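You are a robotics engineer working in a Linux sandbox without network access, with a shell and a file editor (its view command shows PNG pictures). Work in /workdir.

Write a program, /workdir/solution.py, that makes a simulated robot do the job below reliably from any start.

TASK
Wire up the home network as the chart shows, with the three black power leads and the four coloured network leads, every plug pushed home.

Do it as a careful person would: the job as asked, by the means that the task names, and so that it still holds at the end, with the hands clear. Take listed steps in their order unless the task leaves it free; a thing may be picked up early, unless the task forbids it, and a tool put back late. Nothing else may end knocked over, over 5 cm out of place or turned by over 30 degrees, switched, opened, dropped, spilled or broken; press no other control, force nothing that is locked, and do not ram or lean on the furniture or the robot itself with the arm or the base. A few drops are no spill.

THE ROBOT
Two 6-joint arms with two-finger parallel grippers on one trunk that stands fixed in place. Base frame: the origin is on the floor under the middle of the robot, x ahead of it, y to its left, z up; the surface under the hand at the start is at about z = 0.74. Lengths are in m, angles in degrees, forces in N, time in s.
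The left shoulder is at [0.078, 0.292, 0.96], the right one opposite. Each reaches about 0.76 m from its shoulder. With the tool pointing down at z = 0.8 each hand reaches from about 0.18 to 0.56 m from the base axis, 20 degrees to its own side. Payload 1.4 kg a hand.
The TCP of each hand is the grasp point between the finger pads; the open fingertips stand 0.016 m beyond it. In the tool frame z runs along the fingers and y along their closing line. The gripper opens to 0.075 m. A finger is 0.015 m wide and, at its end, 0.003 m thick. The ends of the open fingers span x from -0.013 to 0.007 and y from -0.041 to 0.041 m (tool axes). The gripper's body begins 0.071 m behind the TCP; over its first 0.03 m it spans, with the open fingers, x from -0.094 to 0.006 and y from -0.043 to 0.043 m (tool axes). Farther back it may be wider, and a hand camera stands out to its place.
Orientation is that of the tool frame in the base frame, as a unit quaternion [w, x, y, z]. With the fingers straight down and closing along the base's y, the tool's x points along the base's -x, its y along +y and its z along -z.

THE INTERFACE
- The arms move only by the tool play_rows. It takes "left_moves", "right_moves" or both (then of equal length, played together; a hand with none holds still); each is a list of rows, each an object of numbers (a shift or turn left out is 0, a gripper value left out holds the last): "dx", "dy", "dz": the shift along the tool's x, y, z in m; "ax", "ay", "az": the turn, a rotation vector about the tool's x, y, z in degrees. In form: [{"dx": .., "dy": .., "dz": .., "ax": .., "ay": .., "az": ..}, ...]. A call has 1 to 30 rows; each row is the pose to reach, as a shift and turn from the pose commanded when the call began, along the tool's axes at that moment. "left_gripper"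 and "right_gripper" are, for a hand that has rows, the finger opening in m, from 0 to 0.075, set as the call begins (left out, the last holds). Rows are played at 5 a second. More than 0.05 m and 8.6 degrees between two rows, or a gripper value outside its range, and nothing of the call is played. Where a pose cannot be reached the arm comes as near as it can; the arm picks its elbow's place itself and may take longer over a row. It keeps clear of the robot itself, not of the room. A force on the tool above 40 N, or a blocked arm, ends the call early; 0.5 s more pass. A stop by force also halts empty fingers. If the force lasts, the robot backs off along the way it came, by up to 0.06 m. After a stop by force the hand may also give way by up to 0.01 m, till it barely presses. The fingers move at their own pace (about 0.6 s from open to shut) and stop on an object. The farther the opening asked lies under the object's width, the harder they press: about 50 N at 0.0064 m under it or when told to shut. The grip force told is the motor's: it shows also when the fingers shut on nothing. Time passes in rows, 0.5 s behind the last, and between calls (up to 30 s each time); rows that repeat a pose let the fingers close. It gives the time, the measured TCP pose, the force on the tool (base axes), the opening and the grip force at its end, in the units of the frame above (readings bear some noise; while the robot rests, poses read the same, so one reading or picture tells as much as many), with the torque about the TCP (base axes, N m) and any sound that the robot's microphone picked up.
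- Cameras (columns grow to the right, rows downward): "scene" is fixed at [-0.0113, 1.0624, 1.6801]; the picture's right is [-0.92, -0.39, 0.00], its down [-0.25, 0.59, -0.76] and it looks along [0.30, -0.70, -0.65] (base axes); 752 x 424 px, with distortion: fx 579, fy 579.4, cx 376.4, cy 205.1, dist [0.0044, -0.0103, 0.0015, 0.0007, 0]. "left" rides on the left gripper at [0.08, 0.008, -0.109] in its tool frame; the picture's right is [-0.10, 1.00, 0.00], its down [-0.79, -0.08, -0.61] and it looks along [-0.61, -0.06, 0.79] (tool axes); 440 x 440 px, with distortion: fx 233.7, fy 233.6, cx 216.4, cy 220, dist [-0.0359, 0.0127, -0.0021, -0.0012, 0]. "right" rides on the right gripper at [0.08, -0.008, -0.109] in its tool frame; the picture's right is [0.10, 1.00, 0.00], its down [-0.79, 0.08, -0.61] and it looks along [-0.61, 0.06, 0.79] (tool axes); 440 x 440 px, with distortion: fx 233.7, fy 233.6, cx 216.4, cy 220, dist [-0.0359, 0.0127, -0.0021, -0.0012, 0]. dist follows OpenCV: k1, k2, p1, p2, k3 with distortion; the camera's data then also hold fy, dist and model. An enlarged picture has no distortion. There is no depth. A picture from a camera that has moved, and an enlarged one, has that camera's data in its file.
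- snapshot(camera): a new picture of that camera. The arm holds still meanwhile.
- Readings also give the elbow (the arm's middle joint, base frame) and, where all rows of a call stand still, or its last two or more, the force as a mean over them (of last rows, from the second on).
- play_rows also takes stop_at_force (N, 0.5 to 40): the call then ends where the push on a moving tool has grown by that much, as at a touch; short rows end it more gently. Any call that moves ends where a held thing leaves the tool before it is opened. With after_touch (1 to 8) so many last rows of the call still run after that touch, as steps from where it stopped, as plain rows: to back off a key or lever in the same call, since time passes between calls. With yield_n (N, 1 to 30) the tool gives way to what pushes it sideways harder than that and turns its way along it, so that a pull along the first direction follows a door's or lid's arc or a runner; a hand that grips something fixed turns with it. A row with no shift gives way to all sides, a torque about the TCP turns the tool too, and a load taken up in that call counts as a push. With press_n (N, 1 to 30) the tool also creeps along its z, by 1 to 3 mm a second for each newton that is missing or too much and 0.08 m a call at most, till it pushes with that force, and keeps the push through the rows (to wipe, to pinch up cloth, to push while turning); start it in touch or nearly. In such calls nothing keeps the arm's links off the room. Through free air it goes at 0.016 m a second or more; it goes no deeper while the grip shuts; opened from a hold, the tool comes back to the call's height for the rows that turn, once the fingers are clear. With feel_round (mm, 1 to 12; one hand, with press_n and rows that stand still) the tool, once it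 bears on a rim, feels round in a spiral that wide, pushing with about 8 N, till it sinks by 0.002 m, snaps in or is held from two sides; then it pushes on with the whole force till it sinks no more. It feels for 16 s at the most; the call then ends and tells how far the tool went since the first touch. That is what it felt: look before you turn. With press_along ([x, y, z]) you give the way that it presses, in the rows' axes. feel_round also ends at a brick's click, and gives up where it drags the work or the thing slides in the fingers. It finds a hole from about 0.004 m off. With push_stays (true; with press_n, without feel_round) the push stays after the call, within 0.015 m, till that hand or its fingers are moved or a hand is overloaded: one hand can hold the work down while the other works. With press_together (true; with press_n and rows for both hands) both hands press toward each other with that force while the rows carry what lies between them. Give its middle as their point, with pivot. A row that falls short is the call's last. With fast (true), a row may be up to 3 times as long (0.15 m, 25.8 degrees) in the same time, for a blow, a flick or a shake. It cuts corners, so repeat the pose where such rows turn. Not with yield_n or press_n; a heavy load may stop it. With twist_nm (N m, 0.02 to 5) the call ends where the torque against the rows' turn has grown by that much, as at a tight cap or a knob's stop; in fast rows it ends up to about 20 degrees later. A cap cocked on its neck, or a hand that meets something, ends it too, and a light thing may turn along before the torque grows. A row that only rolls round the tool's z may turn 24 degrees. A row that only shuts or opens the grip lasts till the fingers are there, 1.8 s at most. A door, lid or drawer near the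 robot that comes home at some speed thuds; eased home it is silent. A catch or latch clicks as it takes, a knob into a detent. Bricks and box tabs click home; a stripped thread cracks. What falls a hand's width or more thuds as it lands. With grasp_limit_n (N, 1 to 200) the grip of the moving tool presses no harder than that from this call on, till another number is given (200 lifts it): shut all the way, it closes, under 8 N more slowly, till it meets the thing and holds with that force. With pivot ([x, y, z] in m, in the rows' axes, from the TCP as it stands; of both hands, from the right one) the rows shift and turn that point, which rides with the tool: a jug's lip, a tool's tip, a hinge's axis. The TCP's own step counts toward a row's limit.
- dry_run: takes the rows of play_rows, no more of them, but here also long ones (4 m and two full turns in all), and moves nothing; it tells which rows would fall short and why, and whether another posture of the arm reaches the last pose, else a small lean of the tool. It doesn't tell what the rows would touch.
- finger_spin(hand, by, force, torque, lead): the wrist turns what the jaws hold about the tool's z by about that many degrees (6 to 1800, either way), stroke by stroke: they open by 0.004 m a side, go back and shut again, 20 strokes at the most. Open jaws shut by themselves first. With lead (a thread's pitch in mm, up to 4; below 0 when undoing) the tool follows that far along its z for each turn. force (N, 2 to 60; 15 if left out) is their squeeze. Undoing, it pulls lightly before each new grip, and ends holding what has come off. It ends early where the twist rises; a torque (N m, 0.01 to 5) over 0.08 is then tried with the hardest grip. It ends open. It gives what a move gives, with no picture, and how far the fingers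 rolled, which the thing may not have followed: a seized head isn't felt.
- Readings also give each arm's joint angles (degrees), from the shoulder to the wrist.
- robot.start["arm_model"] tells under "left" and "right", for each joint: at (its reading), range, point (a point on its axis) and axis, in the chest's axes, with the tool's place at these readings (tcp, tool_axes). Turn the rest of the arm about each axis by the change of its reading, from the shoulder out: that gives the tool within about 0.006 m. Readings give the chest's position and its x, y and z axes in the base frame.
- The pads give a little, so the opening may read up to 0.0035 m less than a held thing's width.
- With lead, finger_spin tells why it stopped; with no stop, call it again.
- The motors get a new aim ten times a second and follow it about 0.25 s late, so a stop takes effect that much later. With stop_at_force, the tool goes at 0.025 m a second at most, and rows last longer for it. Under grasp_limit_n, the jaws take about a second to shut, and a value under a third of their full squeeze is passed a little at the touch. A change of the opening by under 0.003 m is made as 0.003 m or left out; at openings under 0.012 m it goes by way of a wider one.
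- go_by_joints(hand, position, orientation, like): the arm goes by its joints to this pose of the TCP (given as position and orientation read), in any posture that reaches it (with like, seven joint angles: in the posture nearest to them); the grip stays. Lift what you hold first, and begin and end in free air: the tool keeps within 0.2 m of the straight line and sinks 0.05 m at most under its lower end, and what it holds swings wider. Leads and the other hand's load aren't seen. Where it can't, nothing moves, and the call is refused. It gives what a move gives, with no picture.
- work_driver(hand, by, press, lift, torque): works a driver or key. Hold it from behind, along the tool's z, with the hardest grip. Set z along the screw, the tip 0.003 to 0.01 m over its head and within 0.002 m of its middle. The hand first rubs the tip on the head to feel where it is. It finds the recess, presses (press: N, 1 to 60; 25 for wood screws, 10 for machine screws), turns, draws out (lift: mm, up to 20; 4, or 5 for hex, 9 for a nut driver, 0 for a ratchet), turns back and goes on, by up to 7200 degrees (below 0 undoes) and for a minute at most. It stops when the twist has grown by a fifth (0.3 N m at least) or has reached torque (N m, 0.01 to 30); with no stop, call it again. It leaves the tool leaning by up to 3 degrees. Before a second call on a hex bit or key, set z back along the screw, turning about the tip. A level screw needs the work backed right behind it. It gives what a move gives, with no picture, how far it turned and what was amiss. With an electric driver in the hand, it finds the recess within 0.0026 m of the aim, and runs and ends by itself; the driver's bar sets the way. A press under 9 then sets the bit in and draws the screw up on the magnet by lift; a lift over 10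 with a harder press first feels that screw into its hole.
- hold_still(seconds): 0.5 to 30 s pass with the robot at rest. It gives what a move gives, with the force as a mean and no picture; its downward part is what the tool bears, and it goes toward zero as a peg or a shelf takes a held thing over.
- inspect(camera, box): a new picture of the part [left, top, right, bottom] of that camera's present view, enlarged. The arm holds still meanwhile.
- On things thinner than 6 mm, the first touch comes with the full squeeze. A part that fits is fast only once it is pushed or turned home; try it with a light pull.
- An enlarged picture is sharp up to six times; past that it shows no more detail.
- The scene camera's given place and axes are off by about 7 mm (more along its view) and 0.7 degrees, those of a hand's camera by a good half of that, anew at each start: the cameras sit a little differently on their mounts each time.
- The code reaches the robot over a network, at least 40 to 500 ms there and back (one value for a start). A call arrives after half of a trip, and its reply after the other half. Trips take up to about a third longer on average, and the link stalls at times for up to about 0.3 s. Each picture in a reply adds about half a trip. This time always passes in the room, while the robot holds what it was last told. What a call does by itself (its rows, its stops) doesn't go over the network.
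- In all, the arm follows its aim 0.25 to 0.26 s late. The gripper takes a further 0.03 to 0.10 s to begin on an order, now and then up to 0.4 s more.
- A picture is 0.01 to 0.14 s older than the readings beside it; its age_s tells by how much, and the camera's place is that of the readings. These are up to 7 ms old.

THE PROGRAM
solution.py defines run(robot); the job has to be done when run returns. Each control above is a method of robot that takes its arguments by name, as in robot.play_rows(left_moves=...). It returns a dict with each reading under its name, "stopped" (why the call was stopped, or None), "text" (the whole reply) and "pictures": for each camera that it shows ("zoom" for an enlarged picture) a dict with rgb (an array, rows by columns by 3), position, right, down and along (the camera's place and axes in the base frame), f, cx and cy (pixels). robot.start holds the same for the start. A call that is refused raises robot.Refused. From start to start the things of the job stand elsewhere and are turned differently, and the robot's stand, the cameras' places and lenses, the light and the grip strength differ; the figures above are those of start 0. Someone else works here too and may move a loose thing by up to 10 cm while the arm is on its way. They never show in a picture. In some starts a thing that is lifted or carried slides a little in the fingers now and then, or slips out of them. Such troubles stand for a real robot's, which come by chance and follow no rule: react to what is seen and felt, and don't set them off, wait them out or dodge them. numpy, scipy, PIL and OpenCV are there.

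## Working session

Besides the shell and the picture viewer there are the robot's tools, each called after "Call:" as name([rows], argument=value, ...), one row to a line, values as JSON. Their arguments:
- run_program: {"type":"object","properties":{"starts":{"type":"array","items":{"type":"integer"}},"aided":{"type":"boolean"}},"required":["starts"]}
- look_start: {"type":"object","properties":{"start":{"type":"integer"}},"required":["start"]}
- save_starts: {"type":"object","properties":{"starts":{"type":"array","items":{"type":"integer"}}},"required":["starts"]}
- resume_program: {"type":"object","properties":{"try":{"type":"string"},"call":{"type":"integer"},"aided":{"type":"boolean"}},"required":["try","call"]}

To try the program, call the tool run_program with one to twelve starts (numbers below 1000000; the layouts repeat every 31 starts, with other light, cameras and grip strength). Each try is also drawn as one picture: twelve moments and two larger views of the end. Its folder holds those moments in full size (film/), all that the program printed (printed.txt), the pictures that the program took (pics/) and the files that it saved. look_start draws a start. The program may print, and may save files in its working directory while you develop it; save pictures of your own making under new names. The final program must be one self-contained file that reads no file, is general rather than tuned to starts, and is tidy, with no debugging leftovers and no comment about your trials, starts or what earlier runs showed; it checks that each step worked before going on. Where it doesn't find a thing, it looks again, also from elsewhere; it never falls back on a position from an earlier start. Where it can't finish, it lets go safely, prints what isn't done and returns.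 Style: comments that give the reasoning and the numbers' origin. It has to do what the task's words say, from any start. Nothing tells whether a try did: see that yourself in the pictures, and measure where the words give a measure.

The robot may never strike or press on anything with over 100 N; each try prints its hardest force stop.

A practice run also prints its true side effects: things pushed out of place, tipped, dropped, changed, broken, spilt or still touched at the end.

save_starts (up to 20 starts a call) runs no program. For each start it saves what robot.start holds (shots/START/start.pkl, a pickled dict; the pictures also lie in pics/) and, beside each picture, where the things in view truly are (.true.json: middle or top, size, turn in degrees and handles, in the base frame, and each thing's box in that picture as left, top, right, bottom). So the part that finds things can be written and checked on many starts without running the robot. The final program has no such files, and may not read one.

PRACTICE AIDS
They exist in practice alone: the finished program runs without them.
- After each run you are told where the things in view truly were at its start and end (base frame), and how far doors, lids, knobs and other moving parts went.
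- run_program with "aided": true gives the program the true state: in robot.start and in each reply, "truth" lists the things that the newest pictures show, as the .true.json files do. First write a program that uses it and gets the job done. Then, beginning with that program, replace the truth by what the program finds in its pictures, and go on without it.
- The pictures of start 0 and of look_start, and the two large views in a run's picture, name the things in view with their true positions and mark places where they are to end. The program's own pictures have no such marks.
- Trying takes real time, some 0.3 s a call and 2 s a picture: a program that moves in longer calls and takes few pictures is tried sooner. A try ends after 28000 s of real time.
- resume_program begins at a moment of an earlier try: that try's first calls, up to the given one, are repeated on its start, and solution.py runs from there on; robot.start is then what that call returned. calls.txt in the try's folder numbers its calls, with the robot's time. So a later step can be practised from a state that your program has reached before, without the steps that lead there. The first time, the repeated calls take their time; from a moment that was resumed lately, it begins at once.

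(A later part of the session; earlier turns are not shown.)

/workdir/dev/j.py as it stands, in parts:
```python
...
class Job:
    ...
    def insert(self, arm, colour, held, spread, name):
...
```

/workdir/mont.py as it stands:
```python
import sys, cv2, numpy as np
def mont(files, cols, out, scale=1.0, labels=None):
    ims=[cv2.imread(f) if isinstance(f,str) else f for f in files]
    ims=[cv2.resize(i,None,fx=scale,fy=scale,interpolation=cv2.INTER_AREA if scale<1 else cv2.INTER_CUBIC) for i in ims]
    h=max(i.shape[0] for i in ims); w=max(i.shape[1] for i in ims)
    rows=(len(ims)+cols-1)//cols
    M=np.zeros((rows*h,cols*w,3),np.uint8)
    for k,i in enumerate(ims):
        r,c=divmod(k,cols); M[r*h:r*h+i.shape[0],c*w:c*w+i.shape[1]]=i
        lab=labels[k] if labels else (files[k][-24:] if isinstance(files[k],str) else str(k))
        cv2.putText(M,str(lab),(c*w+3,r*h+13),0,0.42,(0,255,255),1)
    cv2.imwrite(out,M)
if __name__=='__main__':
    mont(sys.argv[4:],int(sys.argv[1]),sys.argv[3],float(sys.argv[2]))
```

```bash
cd /workdir/runs/025_start9; grep -v "  plug" notes.txt | cut -c1-170 | head -220
```

```text
#24 calibrated 3 5 [ 0.57 -0.02  0.73  0.  ]
#47 calibrated 3 5 [ 0.55 -0.05  0.73 -0.05]
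#91 FLIP yellow [] 0.1 left [-260.    8.   18.] [-245.  -13.   23.]
#102 shut 0.0029 [-0.2 -1.4  1.8] [ 0.2  4.4 13.1]
#104 laid 0.0029
#126 FLIP blue ['green']
#126 PLAN green switch 3 right 0.0 (-145,-309,6|-41,-0) other (-188,-343,6|-37,-0)
#132 grasp 0.0 0.028 0.0 0.0
#137 shut 0.013 [0.1 0.2 0.6] [-0.7  1.   0.9]
#152 push HOME 20 [[-1.2, -1.0, 0.3], [0.5, -1.3, 0.7]] [6.8, -2.3, 2.0] [-15.2   1.4  -4.3]
#163 find green [(1.51)] 0.28
#163 PLAN green wall STUDY right 0.0 (-184,-370,7|-80,-0) other (0,-212,45|0,-0)
#169 grasp 0.0 0.028 0.0 0.0
#175 shut 0.013 [ 0.3  0.5 -0.5] [-0.7  0.1  1.4]
#190 push HOME 20 [[-3.0, -1.1, 0.6], [-1.2, -1.7, 1.3]] [4.8, -2.2, 2.3] [-16.9  -0.3   1.4]
#207 FLIP blue [] 0.39 right [-156. -315.   23.] [-245. -324.   23.]
#215 shut 0.0036 [ 0.1  0.1 -0.8] [-1.2 -0.3  0.9]
#217 laid 0.0036
#230 PLAN black backup 9V left 0.0 (-32,77,6|14,0) other (-46,131,6|19,1)
#237 grasp 0.0 0.028 0.0 0.0
#242 shut 0.0108 [ 0.5 -0.4  0.5] [-1.2  1.1  0.6]
#256 push HOME 20 [[-2.8, 0.7, 0.5], [-0.4, 0.9, 0.8]] [6.3, 1.5, 2.4] [-11.1  -1.2  -1.9]
#267 PLAN black modem 9V left 0.0 (-49,130,6|23,1) other (0,35,45|0,-0)
#273 grasp 0.0 0.028 0.0 0.0
#279 shut 0.0108 [ 0.8 -1.2  0.7] [-1.7  1.6  0.9]
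#295 push HOME 20 [[-3.5, 0.0, 1.0], [-1.8, 0.4, 1.1]] [4.6, -0.0, 2.7] [-18.5   1.    1.2]
#311 PLAN yellow switch 1 right 0.03 (-71,-28,6|-19,-5) other (-88,-0,11|16,0)
#317 grasp 0.17 0.022 0.0 0.12
#322 shut 0.0126 [0.8 0.3 1.2] [-1.5 -1.6  0.9]
#338 push HOME 20 [[-2.0, -1.8, 0.9], [0.1, -2.5, 0.8]] [7.1, -3.2, 2.4] [-16.   -0.2  -4.6]
#351 find yellow [(1.52)] 0.2
#351 PLAN yellow router LAN2 None inf (-21,-111,46|40,0) other (0,-136,45|0,-0)
#351 shift 0.47 right [ -76. -157.   51.] 0.15 [-104.  -65.   18.]
#362 shut 0.0032 [ 0.5 -0.2 -0.7] [2.2 1.1 0.7]
#363 laid 0.0032
#375 PLAN yellow router LAN2 right 0.0 (-78,-30,7|79,0) other (0,-136,45|0,-0)
#380 TROUBLE a yellow plug doesn't lie in the open with its latch up
#406 PLAN yellow router LAN2 right 1.5 (-81,-31,11|80,1) other (0,-136,45|0,-0)
#406 shift 0.22 right [-89. -75.  20.] 0.0 [-120.  -57.   18.]
#415 shut 0.0032 [ 0.2  0.4 -0.4] [-2.7 -2.5  1. ]
#416 laid 0.0029
#428 find yellow [(1.68)] 0.26
#428 PLAN yellow router LAN2 right 0.0 (-120,-27,6|95,0) other (0,-136,45|0,-0)
#433 TROUBLE a yellow plug doesn't lie in the open with its latch up
#459 find yellow [(1.68)] 0.3
#459 PLAN yellow router LAN2 right 1.5 (-122,-29,10|94,-2) other (0,-136,45|0,-0)
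#459 shift 0.26 right [-119.  -73.   21.] 0.0 [-160.  -55.   18.]
#468 shut 0.0032 [ 0.6 -0.1  0.2] [-2.5 -0.9  0.9]
#469 laid 0.0032
#481 PLAN yellow router LAN2 right 0.0 (-137,-35,7|102,-1) other (0,-136,45|0,-0)
#486 TROUBLE a yellow plug doesn't lie in the open with its latch up
#512 PLAN yellow router LAN2 right 1.5 (-138,-37,9|102,-1) other (0,-136,45|0,-0)
#518 TROUBLE a yellow plug doesn't lie in the open with its latch up
#544 find yellow [(1.68)] 0.25
#544 PLAN yellow router LAN2 right 3.0 (-143,-37,12|105,-0) other (0,-136,45|0,-0)
#544 shift 0.29 right [-131.  -80.   22.] 0.0 [-160.  -83.   18.]
#554 shut 0.0029 [ 0.6 -0.3  0.1] [-2.  -1.2  1.3]
#555 laid 0.0029
#565 PLAN black router 12V left 0.42 (-39,229,7|-0,2) other (-41,173,6|-9,1)
#572 grasp 0.22 0.028 0.012 0.096
#578 shut 0.0108 [ 0.7 -0.9  0.9] [-0.2  1.2  0.4]
#595 push HOME 20 [[-4.3, 0.8, 1.1], [-2.5, 1.0, 1.4]] [4.2, 0.8, 3.2] [-14.7   0.4  -4.7]
#606 PLAN yellow router LAN2 right 0.0 (-93,-45,12|82,0) other (0,-136,45|0,-0)
#612 TROUBLE a yellow plug doesn't lie in the open with its latch up
#638 find yellow [(1.68)] 0.23
#638 PLAN yellow router LAN2 right 1.5 (-92,-43,11|83,-0) other (0,-136,45|0,-0)
#638 shift 0.24 right [-98. -87.  20.] 0.0 [-140.  -70.   18.]
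#649 shut 0.0 [-1.8 -1.   0.7] [0.6 1.8 5.5]
#651 TROUBLE the fingers didn't shut on the cable
#677 find yellow [(1.67)] 0.22
#677 PLAN yellow router LAN2 right 1.5 (-83,-46,9|75,1) other (0,-136,45|0,-0)
#677 shift 0.34 right [-100. -106.   20.] 0.1 [-136.  -60.   18.]
#685 shut 0.0032 [1.  0.2 1.3] [-2.4 -0.7 -0.6]
#686 laid 0.0032
#698 PLAN yellow router LAN2 right 0.0 (-60,-61,10|56,0) other (0,-136,45|0,-0)
#703 TROUBLE a yellow plug doesn't lie in the open with its latch up
#729 PLAN yellow router LAN2 right 1.5 (-60,-62,13|51,-2) other (0,-136,45|0,-0)
#729 shift 0.31 right [-88. -96.  25.] 0.05 [-100.  -45.   18.]
#738 shut 0.0025 [ 1.   0.5 -0.3] [ 1.5 -0.2  0.2]
#739 laid 0.0025
#749 PLAN yellow router LAN2 right 1.5 (-76,-28,8|64,-4) other (0,-136,45|0,-0)
#754 TROUBLE a yellow plug doesn't lie in the open with its latch up
#780 PLAN yellow router LAN2 right 3.0 (-76,-28,8|64,-4) other (0,-136,45|0,-0)
#780 shift 0.37 right [-112. -100.   26.] 0.16 [-152.  -69.   18.]
#789 shut 0.0032 [-1.4 -0.1 -0.3] [-1.4 -1.5  0.4]
#790 laid 0.0032
#802 find yellow [(1.67)] 0.3
#802 PLAN yellow router LAN2 right 0.0 (-157,-31,9|99,-0) other (0,-136,45|0,-0)
#807 TROUBLE a yellow plug doesn't lie in the open with its latch up
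#833 find yellow [(1.67)] 0.23
#833 PLAN blue wall LOFT right 0.45 (-105,-257,7|7,-12) other (-128,-220,7|57,-9)
#840 grasp 0.54 0.022 0.0 0.12
#849 shut 0.013 [-1.1  0.3 -0.2] [-0.8  0.1  3. ]
#860 push failed 12 [[-11.8, -0.4, -3.4], [-10.9, -0.6, -2.8]] [-10.9, -0.6, -2.8] [-17.6  -0.2   8.4]
#875 push HOME 16 [[-4.1, -0.1, 0.9], [-3.0, -0.1, 1.1]] [2.4, -0.2, 2.1] [-16.2   0.3   3.2]
#884 find yellow [(1.67)] 0.22
#884 find blue [(1.62)] 0.26
#884 PLAN yellow router LAN2 right 1.5 (-157,-31,9|99,-0) other (0,-136,45|0,-0)
#884 shift 0.31 right [-150.  -75.   19.] 0.0 [-180.  -77.   18.]
#892 shut 0.0029 [ 0.2  0.4 -0.3] [-0.9  0.1  0.9]
#893 laid 0.0025
#905 find yellow [(1.59)] 0.16
#905 find blue [(1.66)] 0.29
#905 PLAN yellow router LAN2 right 0.0 (-182,-52,6|109,0) other (0,-136,45|0,-0)
#910 TROUBLE a yellow plug doesn't lie in the open with its latch up
#936 find yellow [(1.64)] 0.26
#936 PLAN yellow router LAN2 right 1.5 (-186,-55,14|112,0) other (0,-136,45|0,-0)
#936 shift 0.34 right [-170.  -96.   23.] 0.0 [-180. -100.   18.]
#945 shut 0.0029 [ 0.3 -0.5  0.4] [-0.3 -0.2 -0.6]
#946 laid 0.0029
#958 find yellow [(1.58)] 0.22
#958 find blue [(1.66)] 0.29
#958 PLAN yellow router LAN2 right 0.0 (-187,-79,9|112,-7) other (0,-136,45|0,-0)
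#963 TROUBLE a yellow plug doesn't lie in the open with its latch up
#989 find yellow [(1.63)] 0.23
#989 PLAN yellow router LAN2 right 1.5 (-192,-81,17|117,-0) other (0,-136,45|0,-0)
#989 shift 0.41 right [-170. -129.   31.] 0.07 [-188. -110.   18.]
#998 shut 0.0029 [ 0.4  0.2 -0.1] [ 0.2 -0.1  0.5]
#999 laid 0.0029
#1011 find yellow [(1.57)] 0.27
#1011 find blue [(1.67)] 0.28
#1011 PLAN yellow router LAN2 right 0.0 (-183,-94,7|104,-19) other (0,-136,45|0,-0)
#1016 TROUBLE a yellow plug doesn't lie in the open with its latch up
#1042 find yellow [(1.56)] 0.29
#1042 find blue [(1.68)] 0.28
#1042 PLAN yellow router LAN2 right 1.5 (-186,-96,13|111,-1) other (0,-136,45|0,-0)
#1048 TROUBLE a yellow plug isn't where it was seen
#1074 find yellow [(1.44)] 0.16
#1074 PLAN yellow router LAN2 right 2.0 (-186,-97,13|109,-10) other (0,-136,45|0,-0)
#1074 shift 0.42 right [-170. -154.   38.] 0.08 [-196. -110.   18.]
#1083 shut 0.0029 [-0.1 -0.4 -0.2] [ 0.4  0.1 -1. ]
#1084 laid 0.0029
#1096 find yellow [(1.52)] 0.28
#1096 find blue [(1.68)] 0.27
#1096 PLAN red router WAN left 0.0 (-81,311,6|16,-0) other (-97,358,6|17,0)
#1103 grasp 0.0 0.028 0.0 0.0
#1110 shut 0.013 [ 0.6 -0.9  0. ] [-2.1  0.9  1.2]
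#1128 push HOME 24 [[-2.1, 0.1, 1.2], [-0.6, 0.4, 1.5]] [7.5, 0.4, 3.7] [-19.    2.3  -5.5]
#1139 find yellow [(1.52)] 0.28
#1139 find blue [(1.68)] 0.27
#1139 PLAN red modem LAN left 0.0 (-111,329,7|65,-1) other (0,172,45|0,-0)
#1145 grasp 0.0 0.028 0.0 0.0
#1151 shut 0.0126 [ 0.9 -0.3  0.3] [-1.5  1.7  0.9]
#1165 push HOME 20 [[-2.4, -0.8, 0.9], [-0.8, -0.8, 1.3]] [5.7, -0.8, 2.7] [-14.2   0.5  -1.6]
#1176 find yellow [(1.52)] 0.28
#1176 find blue [(1.68)] 0.27
#1176 find black [(1.51), (1.38)] 0.27
#1176 PLAN yellow router LAN2 right 0.0 (-183,-110,10|100,-6) other (0,-136,45|0,-0)
#1182 TROUBLE a yellow plug doesn't lie in the open with its latch up
#1208 find yellow [(1.45)] 0.19
#1208 find blue [(1.68)] 0.3
#1208 PLAN yellow router LAN2 right 1.5 (-184,-110,14|102,2) other (0,-136,45|0,-0)
#1208 shift 0.38 right [-175. -153.   23.] 0.02 [-180.  -96.   18.]
#1217 shut 0.0 [-0.7 -1.  -0.3] [-0.4  0.8  0.7]
#1219 TROUBLE the fingers didn't shut on the cable
#1245 PLAN yellow router LAN2 right 1.5 (-177,-106,13|92,-1) other (0,-136,45|0,-0)
#1245 shift 0.46 right [-174. -168.   26.] 0.11 [-196. -121.   18.]
#1255 shut 0.0029 [ 0.7 -0.   0. ] [-1.9 -0.2  0.9]
#1256 laid 0.0029
#1268 find yellow [(1.3)] 0.09
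#1268 find blue [(1.67)] 0.29
#1293 find yellow [(1.29)] 0.05
#1293 PLAN yellow router LAN2 right 2.0 (-186,-110,24|129,-19) other (0,-136,45|0,-0)
#1293 shift 0.59 right [-161. -167.   61.] 0.23 [-204. -125.   18.]
#1301 shut 0.0 [0.9 0.1 1.1] [-1.7 -1.   1.3]
#1303 TROUBLE the fingers didn't shut on the cable
#1329 find blue [(1.68)] 0.26
#1329 PLAN yellow router LAN2 right 3.5 (-177,-100,12|87,0) other (0,-136,45|0,-0)
#1329 shift 0.45 right [-180. -169.   29.] 0.11 [-204. -118.   18.]
#1338 shut 0.0032 [0.3 0.1 0.2] [-0.1  1.2  0.9]
#1339 laid 0.0032
#1351 find yellow [(1.3)] 0.16
#1351 find blue [(1.66)] 0.26
#1351 PLAN yellow router LAN2 right 2.0 (-192,-113,16|125,-33) other (0,-136,45|0,-0)
#1356 TROUBLE a yellow plug doesn't lie in the open with its latch up
#1382 find yellow [(1.27)] 0.11
#1382 find blue [(1.68)] 0.3
#1382 PLAN yellow router LAN2 right 3.0 (-194,-115,26|130,-12) other (0,-136,45|0,-0)
#1382 shift 1.01 right [-164. -165.   50.] 0.14 [-196. -106.   18.]
#1391 shut 0.0 [0.9 0.6 0. ] [-1.4 -0.6  0.1]
#1393 TROUBLE the fingers didn't shut on the cable
#1419 find blue [(1.68)] 0.29
#1419 find black [(1.5), (1.49)] 0.3
#1419 PLAN yellow router LAN2 right 3.5 (-187,-100,11|96,-0) other (0,-136,45|0,-0)
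#1419 shift 0.56 right [-179. -178.   30.] 0.21 [-212. -122.   18.]
#1427 shut 0.0029 [ 1.  -0.5  1. ] [-1.9 -0.5  1.5]
#1428 laid 0.0029
#1440 find yellow [(1.41)] 0.18
#1440 find blue [(1.66)] 0.28
#1440 PLAN black backup 5V right 0.0 (-101,-156,6|80,0) other (-47,-178,6|38,1)
#1446 grasp 0.0 0.028 0.0 0.0
#1453 shut 0.0108 [-0.6  0.7 -0.7] [0.9 0.  1.5]
#1467 push HOME 20 [[-2.5, -1.8, 0.5], [-0.2, -2.3, 1.1]] [6.6, -3.5, 2.2] [-15.   -2.   -1.9]
#1482 find yellow [(1.53)] 0.28
#1482 find blue [(1.66)] 0.28
#1482 PLAN yellow router LAN2 right 1.5 (-202,-104,16|114,-8) other (0,-136,45|0,-0)
#1482 shift 0.5 right [-185. -145.   32.] 0.07 [-120.  -30.   18.]
#1490 shut 0.0029 [-0.7  0.3 -0.7] [ 0.9  0.2 -0.7]
#1491 laid 0.0029
#1501 find blue [(1.65)] 0.26
#1501 PLAN yellow router LAN2 right 0.0 (-71,-12,8|27,-18) other (0,-136,45|0,-0)
#1507 grasp 0.0 0.028 0.0 0.0
#1513 shut 0.013 [-0.9  0.4 -0. ] [-1.2  0.   1.9]
#1530 push failed 32 [[-5.9, -2.1, -1.2], [-4.8, -3.0, -1.1]] [1.3, -8.6, -0.4] [-19.5   6.9   3.8]
#1548 push HOME 24 [[-5.8, -2.4, 2.7], [-4.8, -3.3, 2.9]] [10.3, -5.9, 3.3] [-19.8  -4.8  -5.9]
#1563 find blue [(1.65)] 0.29
#1563 PLAN blue switch 2 None inf (-147,-217,9|114,1) other (0,-313,45|0,-0)
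#1563 shift 0.33 right [-128. -257.   18.] 0.04 [-100. -183.   18.]
#1573 shut 0.0036 [-3.3 -3.7  1.4] [-4.1  2.  12.6]
#1574 laid 0.0036
#1588 find blue [(1.67)] 0.3
#1588 find black [(1.46), (1.42)] 0.27
#1588 PLAN blue switch 2 right 0.51 (-86,-215,6|76,0) other (0,-313,45|0,-0)
#1594 grasp 0.36 0.028 0.0 0.25
#1600 shut 0.013 [-0.7 -0.6 -0. ] [1.6 0.  1.8]
#1618 push HOME 28 [[-8.9, -1.6, 0.5], [-5.7, -2.2, 0.8]] [5.1, -3.9, 2.9] [-23.   -1.   -1.1]
#1633 find black [(1.46), (1.41)] 0.27
#1633 PLAN black backup 12V left 21.5 (-36,179,6|8,0) other (0,212,45|0,-0)
#1633 shift 0.58 left [-144.  182.   18.] 0.25 [-156.  179.   18.]
#1641 shut 0.0029 [0.6 0.3 0.4] [-0.8  0.3 -0.1]
```

```bash
cd /workdir/runs/025_start9; grep -E "^#(380|433|486|518|612|703|754|807|910|963|1016|1182|1356|1506|1504) " notes.txt | cut -c1-200; grep -v "  plug" notes.txt | cut -c1-170 | sed -n 221,330p | grep -v "find "; rm -f ../../tmp/a.png; python ../../mont.py 5 0.6 ../../tmp/a.png plug_0380.jpg plug_0433.jpg plug_0486.jpg plug_0518.jpg plug_0612.jpg plug_0703.jpg plug_0754.jpg plug_0807.jpg plug_0910.jpg plug_0963.jpg
```

```text
#380 TROUBLE a yellow plug doesn't lie in the open with its latch up
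#433 TROUBLE a yellow plug doesn't lie in the open with its latch up
#486 TROUBLE a yellow plug doesn't lie in the open with its latch up
#518 TROUBLE a yellow plug doesn't lie in the open with its latch up
#612 TROUBLE a yellow plug doesn't lie in the open with its latch up
#703 TROUBLE a yellow plug doesn't lie in the open with its latch up
#754 TROUBLE a yellow plug doesn't lie in the open with its latch up
#807 TROUBLE a yellow plug doesn't lie in the open with its latch up
#910 TROUBLE a yellow plug doesn't lie in the open with its latch up
#963 TROUBLE a yellow plug doesn't lie in the open with its latch up
#1016 TROUBLE a yellow plug doesn't lie in the open with its latch up
#1182 TROUBLE a yellow plug doesn't lie in the open with its latch up
#1356 TROUBLE a yellow plug doesn't lie in the open with its latch up
#1504   plug [-71.  -11.5   6.9][ 26.2 -19.7   0.7] hand [ 27.8   0.4 -85.1][-0.5 -2.   1.2] 0.97 latch 0.56
#1642 laid 0.0029
#1650 PLAN black backup 12V left 5.02 (-55,164,7|-3,2) other (0,212,45|0,-0)
#1650 shift 0.49 left [-135.  169.   18.] 0.15 [-132.  174.   18.]
#1659 shut 0.0018 [-0.4 -0.2 -0.7] [-2.6  0.7  2.1]
#1660 laid 0.0018
#1668 PLAN black backup 12V left 1.37 (-104,125,6|-56,-0) other (0,212,45|0,-0)
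#1674 grasp 1.39 0.022 -0.022 0.296
#1682 shut 0.0112 [ 2.2  0.6 -0.1] [-1.2  2.4  1.9]
#1701 push HOME 24 [[-1.1, 0.4, 4.0], [1.1, 0.9, 4.8]] [9.4, 1.2, 6.3] [-13.5  -1.8   0.8]
#1704 POP
#1707 port modem LAN [ 0.8 -0.4  0.1] 0.85 empty 0.5
#1710 port modem 9V [-1.6 -0.2 -0.1] 0.11 empty 1.0
#1713 port router 12V [ 1.1 -0.4  0.1] 0.43 empty 0.24
#1716 port router WAN [ 1.2 -0.3 -0.1] 0.88 empty 0.29
#1719 port router LAN2 [ 1.4 -0.3  0.1] 0.78 empty 0.33
#1722 port backup 9V [ 0.6 -0.1 -0. ] 0.87 empty 0.2
#1725 port backup 12V [-4.1  3.1 -0.1] 0.21 empty 0.0
#1729 port backup 5V [0.5 0.5 0. ] 0.63 empty 0.23
#1732 port switch 1 [ 0.1  0.4 -0.1] 0.79 empty 0.33
#1735 port switch 2 [-0.2 -0.4 -0. ] 0.82 empty 0.35
#1738 port switch 3 [-0.1 -0.1  0. ] 0.87 empty 0.32
#1741 port wall STUDY [-0.2 -0.1 -0. ] 0.88 empty 0.5
#1744 port wall LOFT [ 0.2 -0.6 -0.1] 0.84 empty 0.29
#1744 LOOSE modem 9V
#1744 LOOSE backup 12V
#1769 PLAN black modem 9V left 1.08 (-96,149,6|86,-14) other (0,35,45|0,-0)
#1769 shift 0.55 left [-126.  132.   66.] 0.27 [-156.   96.   18.]
#1777 shut 0.0 [ 0.4  0.6 -0.8] [-1.   0.4 -0.2]
#1779 TROUBLE the fingers didn't shut on the cable
#1830 PLAN black modem 9V None inf (-97,150,6|91,-8) other (0,35,45|0,-0)
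#1830 shift 0.99 left [-119.  115.   55.] 0.7 [-160.   84.   18.]
#1838 shut 0.0 [-1.   1.2 -1.1] [ 2.  -2.1 -0.8]
#1840 TROUBLE the fingers didn't shut on the cable
#1891 PLAN black modem 9V left 1.13 (-96,149,6|85,-15) other (0,35,45|0,-0)
#1896 TROUBLE a black plug isn't where it was seen
#1922 PLAN black modem 9V left 3.8 (-64,9,39|-33,1) other (0,35,45|0,-0)
#1922 shift 2.11 left [-107.   46.   47.] 0.24 [-112.  116.   19.]
#1930 shut 0.0022 [ 0.7 -1.   0.4] [ 1.1 -0.7  0.5]
#1931 laid 0.0014
#1971 PLAN black modem 9V left 0.0 (-4,0,45|-1,0) other (0,35,45|0,-0)
#1977 grasp 0.25 0.028 0.0 0.25
#1983 shut 0.0108 [-2.  -0.7 -1.3] [-1.2  0.6  1.3]
#2000 push HOME 24 [[-4.3, 0.1, -0.1], [-1.8, -0.4, 0.8]] [6.2, 0.5, 2.3] [-18.2  -0.5  -5.4]
#2018 PLAN black backup 12V left 1.75 (-103,163,6|47,-0) other (0,212,45|0,-0)
#2018 shift 0.39 left [-135.  122.   18.] 0.09 [-188.  173.   18.]
#2027 shut 0.0014 [-1.6  0.6  0.3] [0.  0.5 2.7]
#2028 laid 0.0018
#2038 PLAN black backup 12V left 0.0 (-170,190,6|69,-1) other (0,212,45|0,-0)
#2044 grasp 0.0 0.028 0.0 0.0
#2051 shut 0.0108 [ 0.1 -0.2 -0. ] [-1.4 -0.2  1.7]
#2069 push HOME 28 [[3.0, 0.4, 1.9], [5.6, 0.5, 2.2]] [15.9, 1.1, 4.2] [-19.1   1.9  -3.9]
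#2084 PLAN black switch 5V None inf (-92,-134,7|-99,-0) other (0,-41,45|0,-0)
#2084 shift 0.66 right [-69. -31.  28.] 0.58 [-196.  -60.   18.]
#2095 shut 0.0 [ 2.8 -0.4 -3.2] [-1.6 -1.5  1.3]
#2097 TROUBLE the fingers didn't shut on the cable
#2123 PLAN black switch 5V None inf (-92,-139,6|-103,0) other (0,-41,45|0,-0)
#2123 shift 1.55 right [-65. -35.  24.] 0.26 [-196.  -65.   18.]
#2133 shut 0.0029 [4.3 0.2 0.2] [2.8 0.9 5.1]
#2136 TROUBLE stopped in row 19 (right hand): the held thing left the tool; the commanded pose is now th
#2187 PLAN black switch 5V right 0.62 (-91,-101,6|-79,-17) other (0,-41,45|0,-0)
#2192 TROUBLE a black plug isn't where it was seen
#2243 PLAN black switch 5V None inf (-71,45,6|-92,-1) other (0,-41,45|0,-0)
#2243 shift 1.2 left [-96. 108.  53.] 0.55 [-200.  -59.   19.]
#2252 shut 0.0 [ 1.5  0.3 -0.3] [-0.1  0.3  0.4]
#2254 TROUBLE the fingers didn't shut on the cable
#2305 PLAN black switch 5V right 1.46 (-90,-101,6|-80,-12) other (0,-41,45|0,-0)
#2311 TROUBLE a black plug isn't where it was seen
#2362 PLAN black switch 5V None inf (-80,-12,6|-84,-16) other (0,-41,45|0,-0)
#2362 shift 5.32 left [-80. 102.  32.] 1.39 [-188.  -93.   19.]
#2372 shut 0.0 [ 1.5 -0.5 -0.3] [-0.9 -0.1  3.1]
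#2374 TROUBLE the fingers didn't shut on the cable
#2425 PLAN black switch 5V right 1.62 (-91,-99,6|-78,-19) other (0,-41,45|0,-0)
#2432 grasp 1.73 0.022 0.0 0.12
#2438 shut 0.0126 [1.3 0.3 0. ] [-0.6 -0.3  0.3]
#2448 TROUBLE the black plug doesn't sit in the fingers as it should
#2499 PLAN black switch 5V None inf (-112,-102,9|-141,-20) other (0,-41,45|0,-0)
#2499 shift 0.59 right [-64. -17.  68.] 0.42 [-185.  -89.   18.]
#2507 shut 0.0018 [ 0.3  0.2 -0.4] [ 0.5  0.1 -0.2]
#2508 laid 0.0018
#2516 PLAN black switch 5V None inf (-152,-76,7|-152,0) other (0,-41,45|0,-0)
#2516 shift 0.1 right [-104.  -52.   18.] 0.04 [-188.  -53.   18.]
#2524 shut 0.0022 [ 0.4  0.6 -0.2] [-2.5 -0.8  1.5]
#2525 laid 0.0022[ WARN:0@0.008] global loadsave.cpp:275 findDecoder imread_('plug_0380.jpg'): can't open/read file: check file path/integrity
[ WARN:0@0.008] global loadsave.cpp:275 findDecoder imread_('plug_0433.jpg'): can't open/read file: check file path/integrity
[ WARN:0@0.008] global loadsave.cpp:275 findDecoder imread_('plug_0486.jpg'): can't open/read file: check file path/integrity
[ WARN:0@0.008] global loadsave.cpp:275 findDecoder imread_('plug_0518.jpg'): can't open/read file: check file path/integrity
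[ WARN:0@0.008] global loadsave.cpp:275 findDecoder imread_('plug_0612.jpg'): can't open/read file: check file path/integrity
[ WARN:0@0.008] global loadsave.cpp:275 findDecoder imread_('plug_0703.jpg'): can't open/read file: check file path/integrity
[ WARN:0@0.008] global loadsave.cpp:275 findDecoder imread_('plug_0754.jpg'): can't open/read file: check file path/integrity
[ WARN:0@0.008] global loadsave.cpp:275 findDecoder imread_('plug_0807.jpg'): can't open/read file: check file path/integrity
[ WARN:0@0.008] global loadsave.cpp:275 findDecoder imread_('plug_0910.jpg'): can't open/read file: check file path/integrity
[ WARN:0@0.008] global loadsave.cpp:275 findDecoder imread_('plug_0963.jpg'): can't open/read file: check file path/integrity
Traceback (most recent call last):
  File "/workdir/runs/025_start9/../../mont.py", line 14, in <module>
    mont(sys.argv[4:],int(sys.argv[1]),sys.argv[3],float(sys.argv[2]))
    ~~~~^^^^^^^^^^^^^^^^^^^^^^^^^^^^^^^^^^^^^^^^^^^^^^^^^^^^^^^^^^^^^^
  File "/workdir/runs/025_start9/../../mont.py", line 4, in mont
    ims=[cv2.resize(i,None,fx=scale,fy=scale,interpolation=cv2.INTER_AREA if scale<1 else cv2.INTER_CUBIC) for i in ims]
         ~~~~~~~~~~^^^^^^^^^^^^^^^^^^^^^^^^^^^^^^^^^^^^^^^^^^^^^^^^^^^^^^^^^^^^^^^^^^^^^^^^^^^^^^^^^^^^^^^
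cv2.error: OpenCV(4.12.0) /io/opencv/modules/imgproc/src/resize.cpp:4208: error: (-215:Assertion failed) !ssize.empty() in function 'resize'
```

View /workdir/tmp/a.png

```text
The path /workdir/tmp/a.png does not exist. Please provide a valid path.
```

```bash
cd /workdir/runs/025_start9; grep -A1 -B1 "doesn't lie" notes.txt | grep "  plug" | cut -c1-200; rm -f ../../tmp/a.png; F=$(for n in 380 433 486 518 612 703 754 807 910 963; do ls plug_*.jpg | awk -v n=$n '{k=substr($0,6,4)+0; if(k<=n) l=$0} END{print l}'; done); python ../../mont.py 5 0.6 ../../tmp/a.png $F
```

```text
#378   plug [-77.7 -24.8   5.9][ 70.5  -3.2 -27.8] hand [  6.3   0.6 -89.9][ -8.6  -3.6 -27.5] 0.84 latch 0.03
#431   plug [-120.7  -20.4    5.5][ 86.6  -7.6 -24.3] hand [  8.2  -0.7 -90.8][ -8.2  -7.6 -24.2] 0.91 latch 0.03
#484   plug [-140.3  -29.7    5.1][ 98.3  -8.9 -25.3] hand [  8.4   1.7 -89.1][ -4.6  -7.8 -24.9] 0.9 latch 0.03
#516   plug [-139.9  -30.2    5.7][ 98.4  -8.6 -25.1] hand [  8.8  -1.  -91.6][ -4.2  -7.4 -24.9] 0.89 latch 0.03
#610   plug [-90.1 -41.7   9.7][ 71.  -10.3 -24.9] hand [  7.   -3.6 -89.8][-10.6 -10.  -24.7] 0.87 latch 0.02
#701   plug [-56.7 -60.4   8.2][ 44.6  -9.6 -24.1] hand [  3.6  -1.7 -91.3][-11.3  -9.4 -23.8] 0.88 latch 0.02
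#752   plug [-73.4 -24.2   5.6][ 58.7  -7.5 -16.3] hand [ 10.8   2.2 -90.3][ -5.   -3.6 -15.1] 0.88 latch 0.01
#805   plug [-155.1  -26.8    7.5][93.6 -8.3 -7.5] hand [  5.6  -0.6 -89.6][-5.6 -7.6 -7.1] 0.95 latch 0.02
#908   plug [-185.8  -45.8    5.2][104.3 -12.9 -13.5] hand [  7.4   3.4 -87.8][ -4.4 -12.5 -12.8] 0.9 latch 0.02
#961   plug [-192.5  -70.5    4.5][108.8 -16.9 -13.5] hand [ 22.6   2.4 -90.3][ -3.2  -8.8 -12.9] 0.91 latch 0.00
#1014   plug [-186.   -91.     4.5][101.2 -26.8  -0.6] hand [ 34.1   6.6 -84. ][-2.4 -7.6  1.4] 0.96 latch 0.02
#1180   plug [-182.9 -105.7    6.9][ 91.3 -23.5   0.9] hand [ 17.3  -1.7 -89.2][ -8.2 -17.    1.8] 0.95 latch 0.02
#1354   plug [-188.6 -110.9   13.5][111.8 -45.6  47.5] hand [ 51.4  -1.  -79.3][ -8.9 -13.5  55.7] 0.86 latch 0.02
```

View /workdir/tmp/a.png

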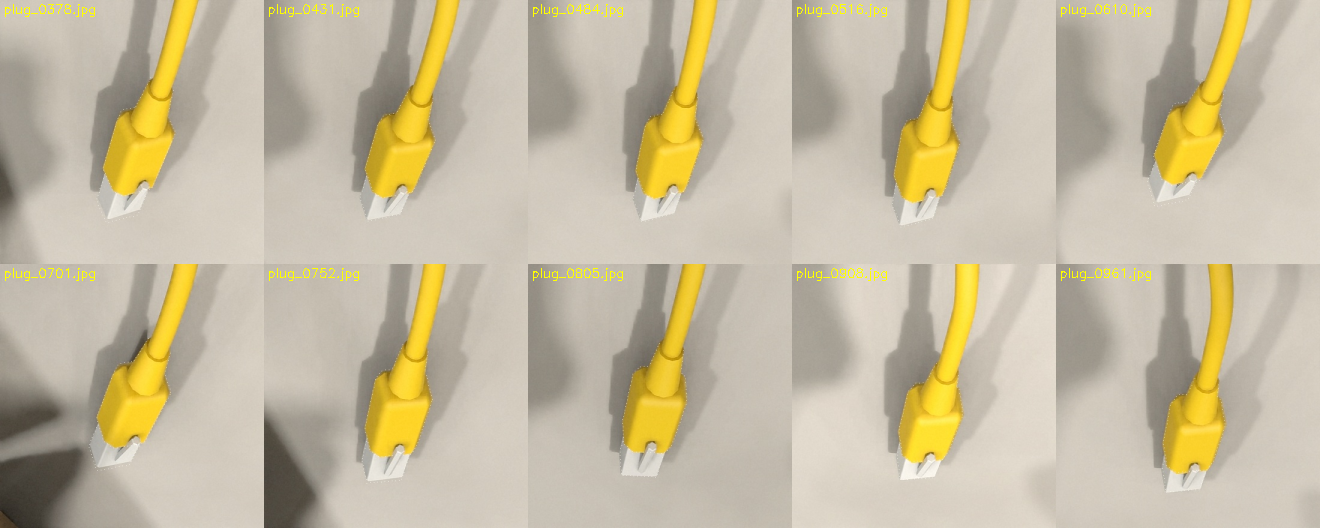

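```bash
cd /workdir/runs/025_start9; ls top_* | tr '\n' ' ' | tail -c 400; cat ../../dev/t22.py; cat ../../dev/h.py; python - <<'E'
import cv2,sys
sys.path.insert(0,'/workdir')
from mont import mont
ns=[1633,1668,1769,1922,2084,2123]
ims=[cv2.imread(f'top_{n:04d}.jpg')[:300,140:700] for n in ns]
mont(ims,2,'/workdir/tmp/a.png',1.3,[str(n) for n in ns])
E
```

```text
_1650.jpg top_1668.jpg top_1769.jpg top_1805.jpg top_1830.jpg top_1866.jpg top_1891.jpg top_1922.jpg top_1946.jpg top_1971.jpg top_2018.jpg top_2038.jpg top_2084.jpg top_2123.jpg top_2162.jpg top_2187.jpg top_2218.jpg top_2243.jpg top_2280.jpg top_2305.jpg top_2337.jpg top_2362.jpg top_2400.jpg top_2425.jpg top_2474.jpg top_2499.jpg top_2516.jpg top_2533.jpg top_2549.jpg top_2586.jpg top_2603.jpg from d import *
import sys
sys.path.insert(0,'/workdir'); from mont import mont
ims=[]
for run in sys.argv[1:]:
    n=int(sorted(glob.glob(f'/workdir/runs/{run}/ck_*.pkl'))[0][-8:-4]); job=restore(None,run,n); job.__class__=Dev
    if not job.leads: job.find()
    ims.append(overview(job))
    for l in job.leads:
        if l.colour!='black': print(run,l.colour,[fmt(p) for p in l.plugs],np.round(l.course[[26,40,52,64,78]]*1e3).astype(int).tolist())
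mont(ims,1,'/workdir/tmp/a.png',1)
"""Development harness: logs every call, simple absolute moves."""
import numpy as np, time, os, sys, pickle, json, cv2
from scipy.spatial.transform import Rotation as Rot
def q2R(q): return Rot.from_quat([q[1],q[2],q[3],q[0]]).as_matrix()
DOWN=np.diag([-1.,1.,-1.])
def toolR(yaw,pitch=0.,roll=0.):
    return Rot.from_euler('ZXY',[yaw,roll,-pitch],degrees=True).as_matrix()@DOWN
class Logged:
    def __init__(s,robot):
        s._r=robot; s.Refused=robot.Refused; s.start=robot.start; s._f=open('log.pkl','wb'); s._seen=set(os.listdir('pics')) if os.path.isdir('pics') else set(); s.n=0
        s._dump('start',{},robot.start,sorted(s._seen))
    def _dump(s,name,kw,r,files):
        r=dict(r)
        if r.get('pictures'):
            P={}
            for c,p in r['pictures'].items():
                p={k:v for k,v in p.items() if k!='rgb'}
                f=[x for x in files if x.endswith(c+'.png')]
                p['file']=f[-1] if f else None
                P[c]=p
            r['pictures']=P
        pickle.dump((name,kw,r),s._f); s._f.flush()
    def __getattr__(s,name):
        def call(**kw):
            try: r=getattr(s._r,name)(**kw)
            except s.Refused as e:
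                s._dump(name,kw,{'refused':str(e)},[]); raise
            s.n+=1
            now=set(os.listdir('pics')); new=sorted(now-s._seen); s._seen=now
            s._dump(name,kw,r,new); return r
        return call
def load(run,rgb=True):
    L=[]
    with open(f'{run}/log.pkl','rb') as f:
        while True:
            try: L.append(pickle.load(f))
            except EOFError: break
    if rgb:
        for n,kw,r in L:
            for c,p in (r.get('pictures') or {}).items():
                if p['file']: p['rgb']=cv2.imread(f"{run}/pics/{p['file']}")[...,::-1].copy()
    return L
class Arms:
    def __init__(s,robot):
        s.r=robot; st=robot.start; s.last=st
        s.cmd={h:(np.array(st[h+'_position']),q2R(st[h+'_orientation'])) for h in ('left','right')}
    def move(s,h,p,R=None,step=0.03,hold=0,show=True,**kw):
        p0,R0=s.cmd[h]
        if R is None: R=R0
        d=R0.T@(np.array(p)-p0); rv=Rot.from_matrix(R0.T@R).as_rotvec(degrees=True)
        n=int(max(np.ceil(np.linalg.norm(d)/step),np.ceil(np.linalg.norm(rv)/7),1))
        rows=[dict(zip(('dx','dy','dz','ax','ay','az'),map(float,np.r_[d,rv]*(k+1)/n))) for k in range(n)]
        rows+=[rows[-1]]*hold
        if 'grip' in kw: kw[h+'_gripper']=kw.pop('grip')
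        r=s.r.play_rows(**{h+'_moves':rows},**kw); s.last=r
        s.cmd[h]=(np.array(p,float),R)
        if show: s.show(h,r,'move')
        return r
    def show(s,h,r,tag=''):
        p,R=s.cmd[h]
        e=np.array(r[h+'_position'])-p; er=Rot.from_matrix(q2R(r[h+'_orientation'])@R.T).as_rotvec(degrees=True)
        extra=[l for l in r['text'].split('\n') if not l.startswith(('left_','right_','clock','chest')) and 'joints allow' not in l]
        print(f"#{getattr(s.r,'n','')} t{r['clock']} {tag} {h} cmd {np.round(p,4)} err {np.round(e*1e3,1)} {np.round(er,1)} F {r[h+'_force']} gap {r[h+'_finger_gap']} {r[h+'_finger_force']} {r['stopped']} {extra}")
class _P(pickle.Pickler):
    def persistent_id(s,o): return 'robot' if isinstance(o,Logged) else None
def checkpoint(robot,obj,tag=''):
    with open(f'ck_{robot.n:04d}.pkl','wb') as f: _P(f).dump(obj)

def restore(robot,run,n):
    class U(pickle.Unpickler):
        def persistent_load(s,i): return robot
    if robot is not None: robot.n=n
    return U(open(f'/workdir/runs/{run}/ck_{n:04d}.pkl','rb')).load()
```

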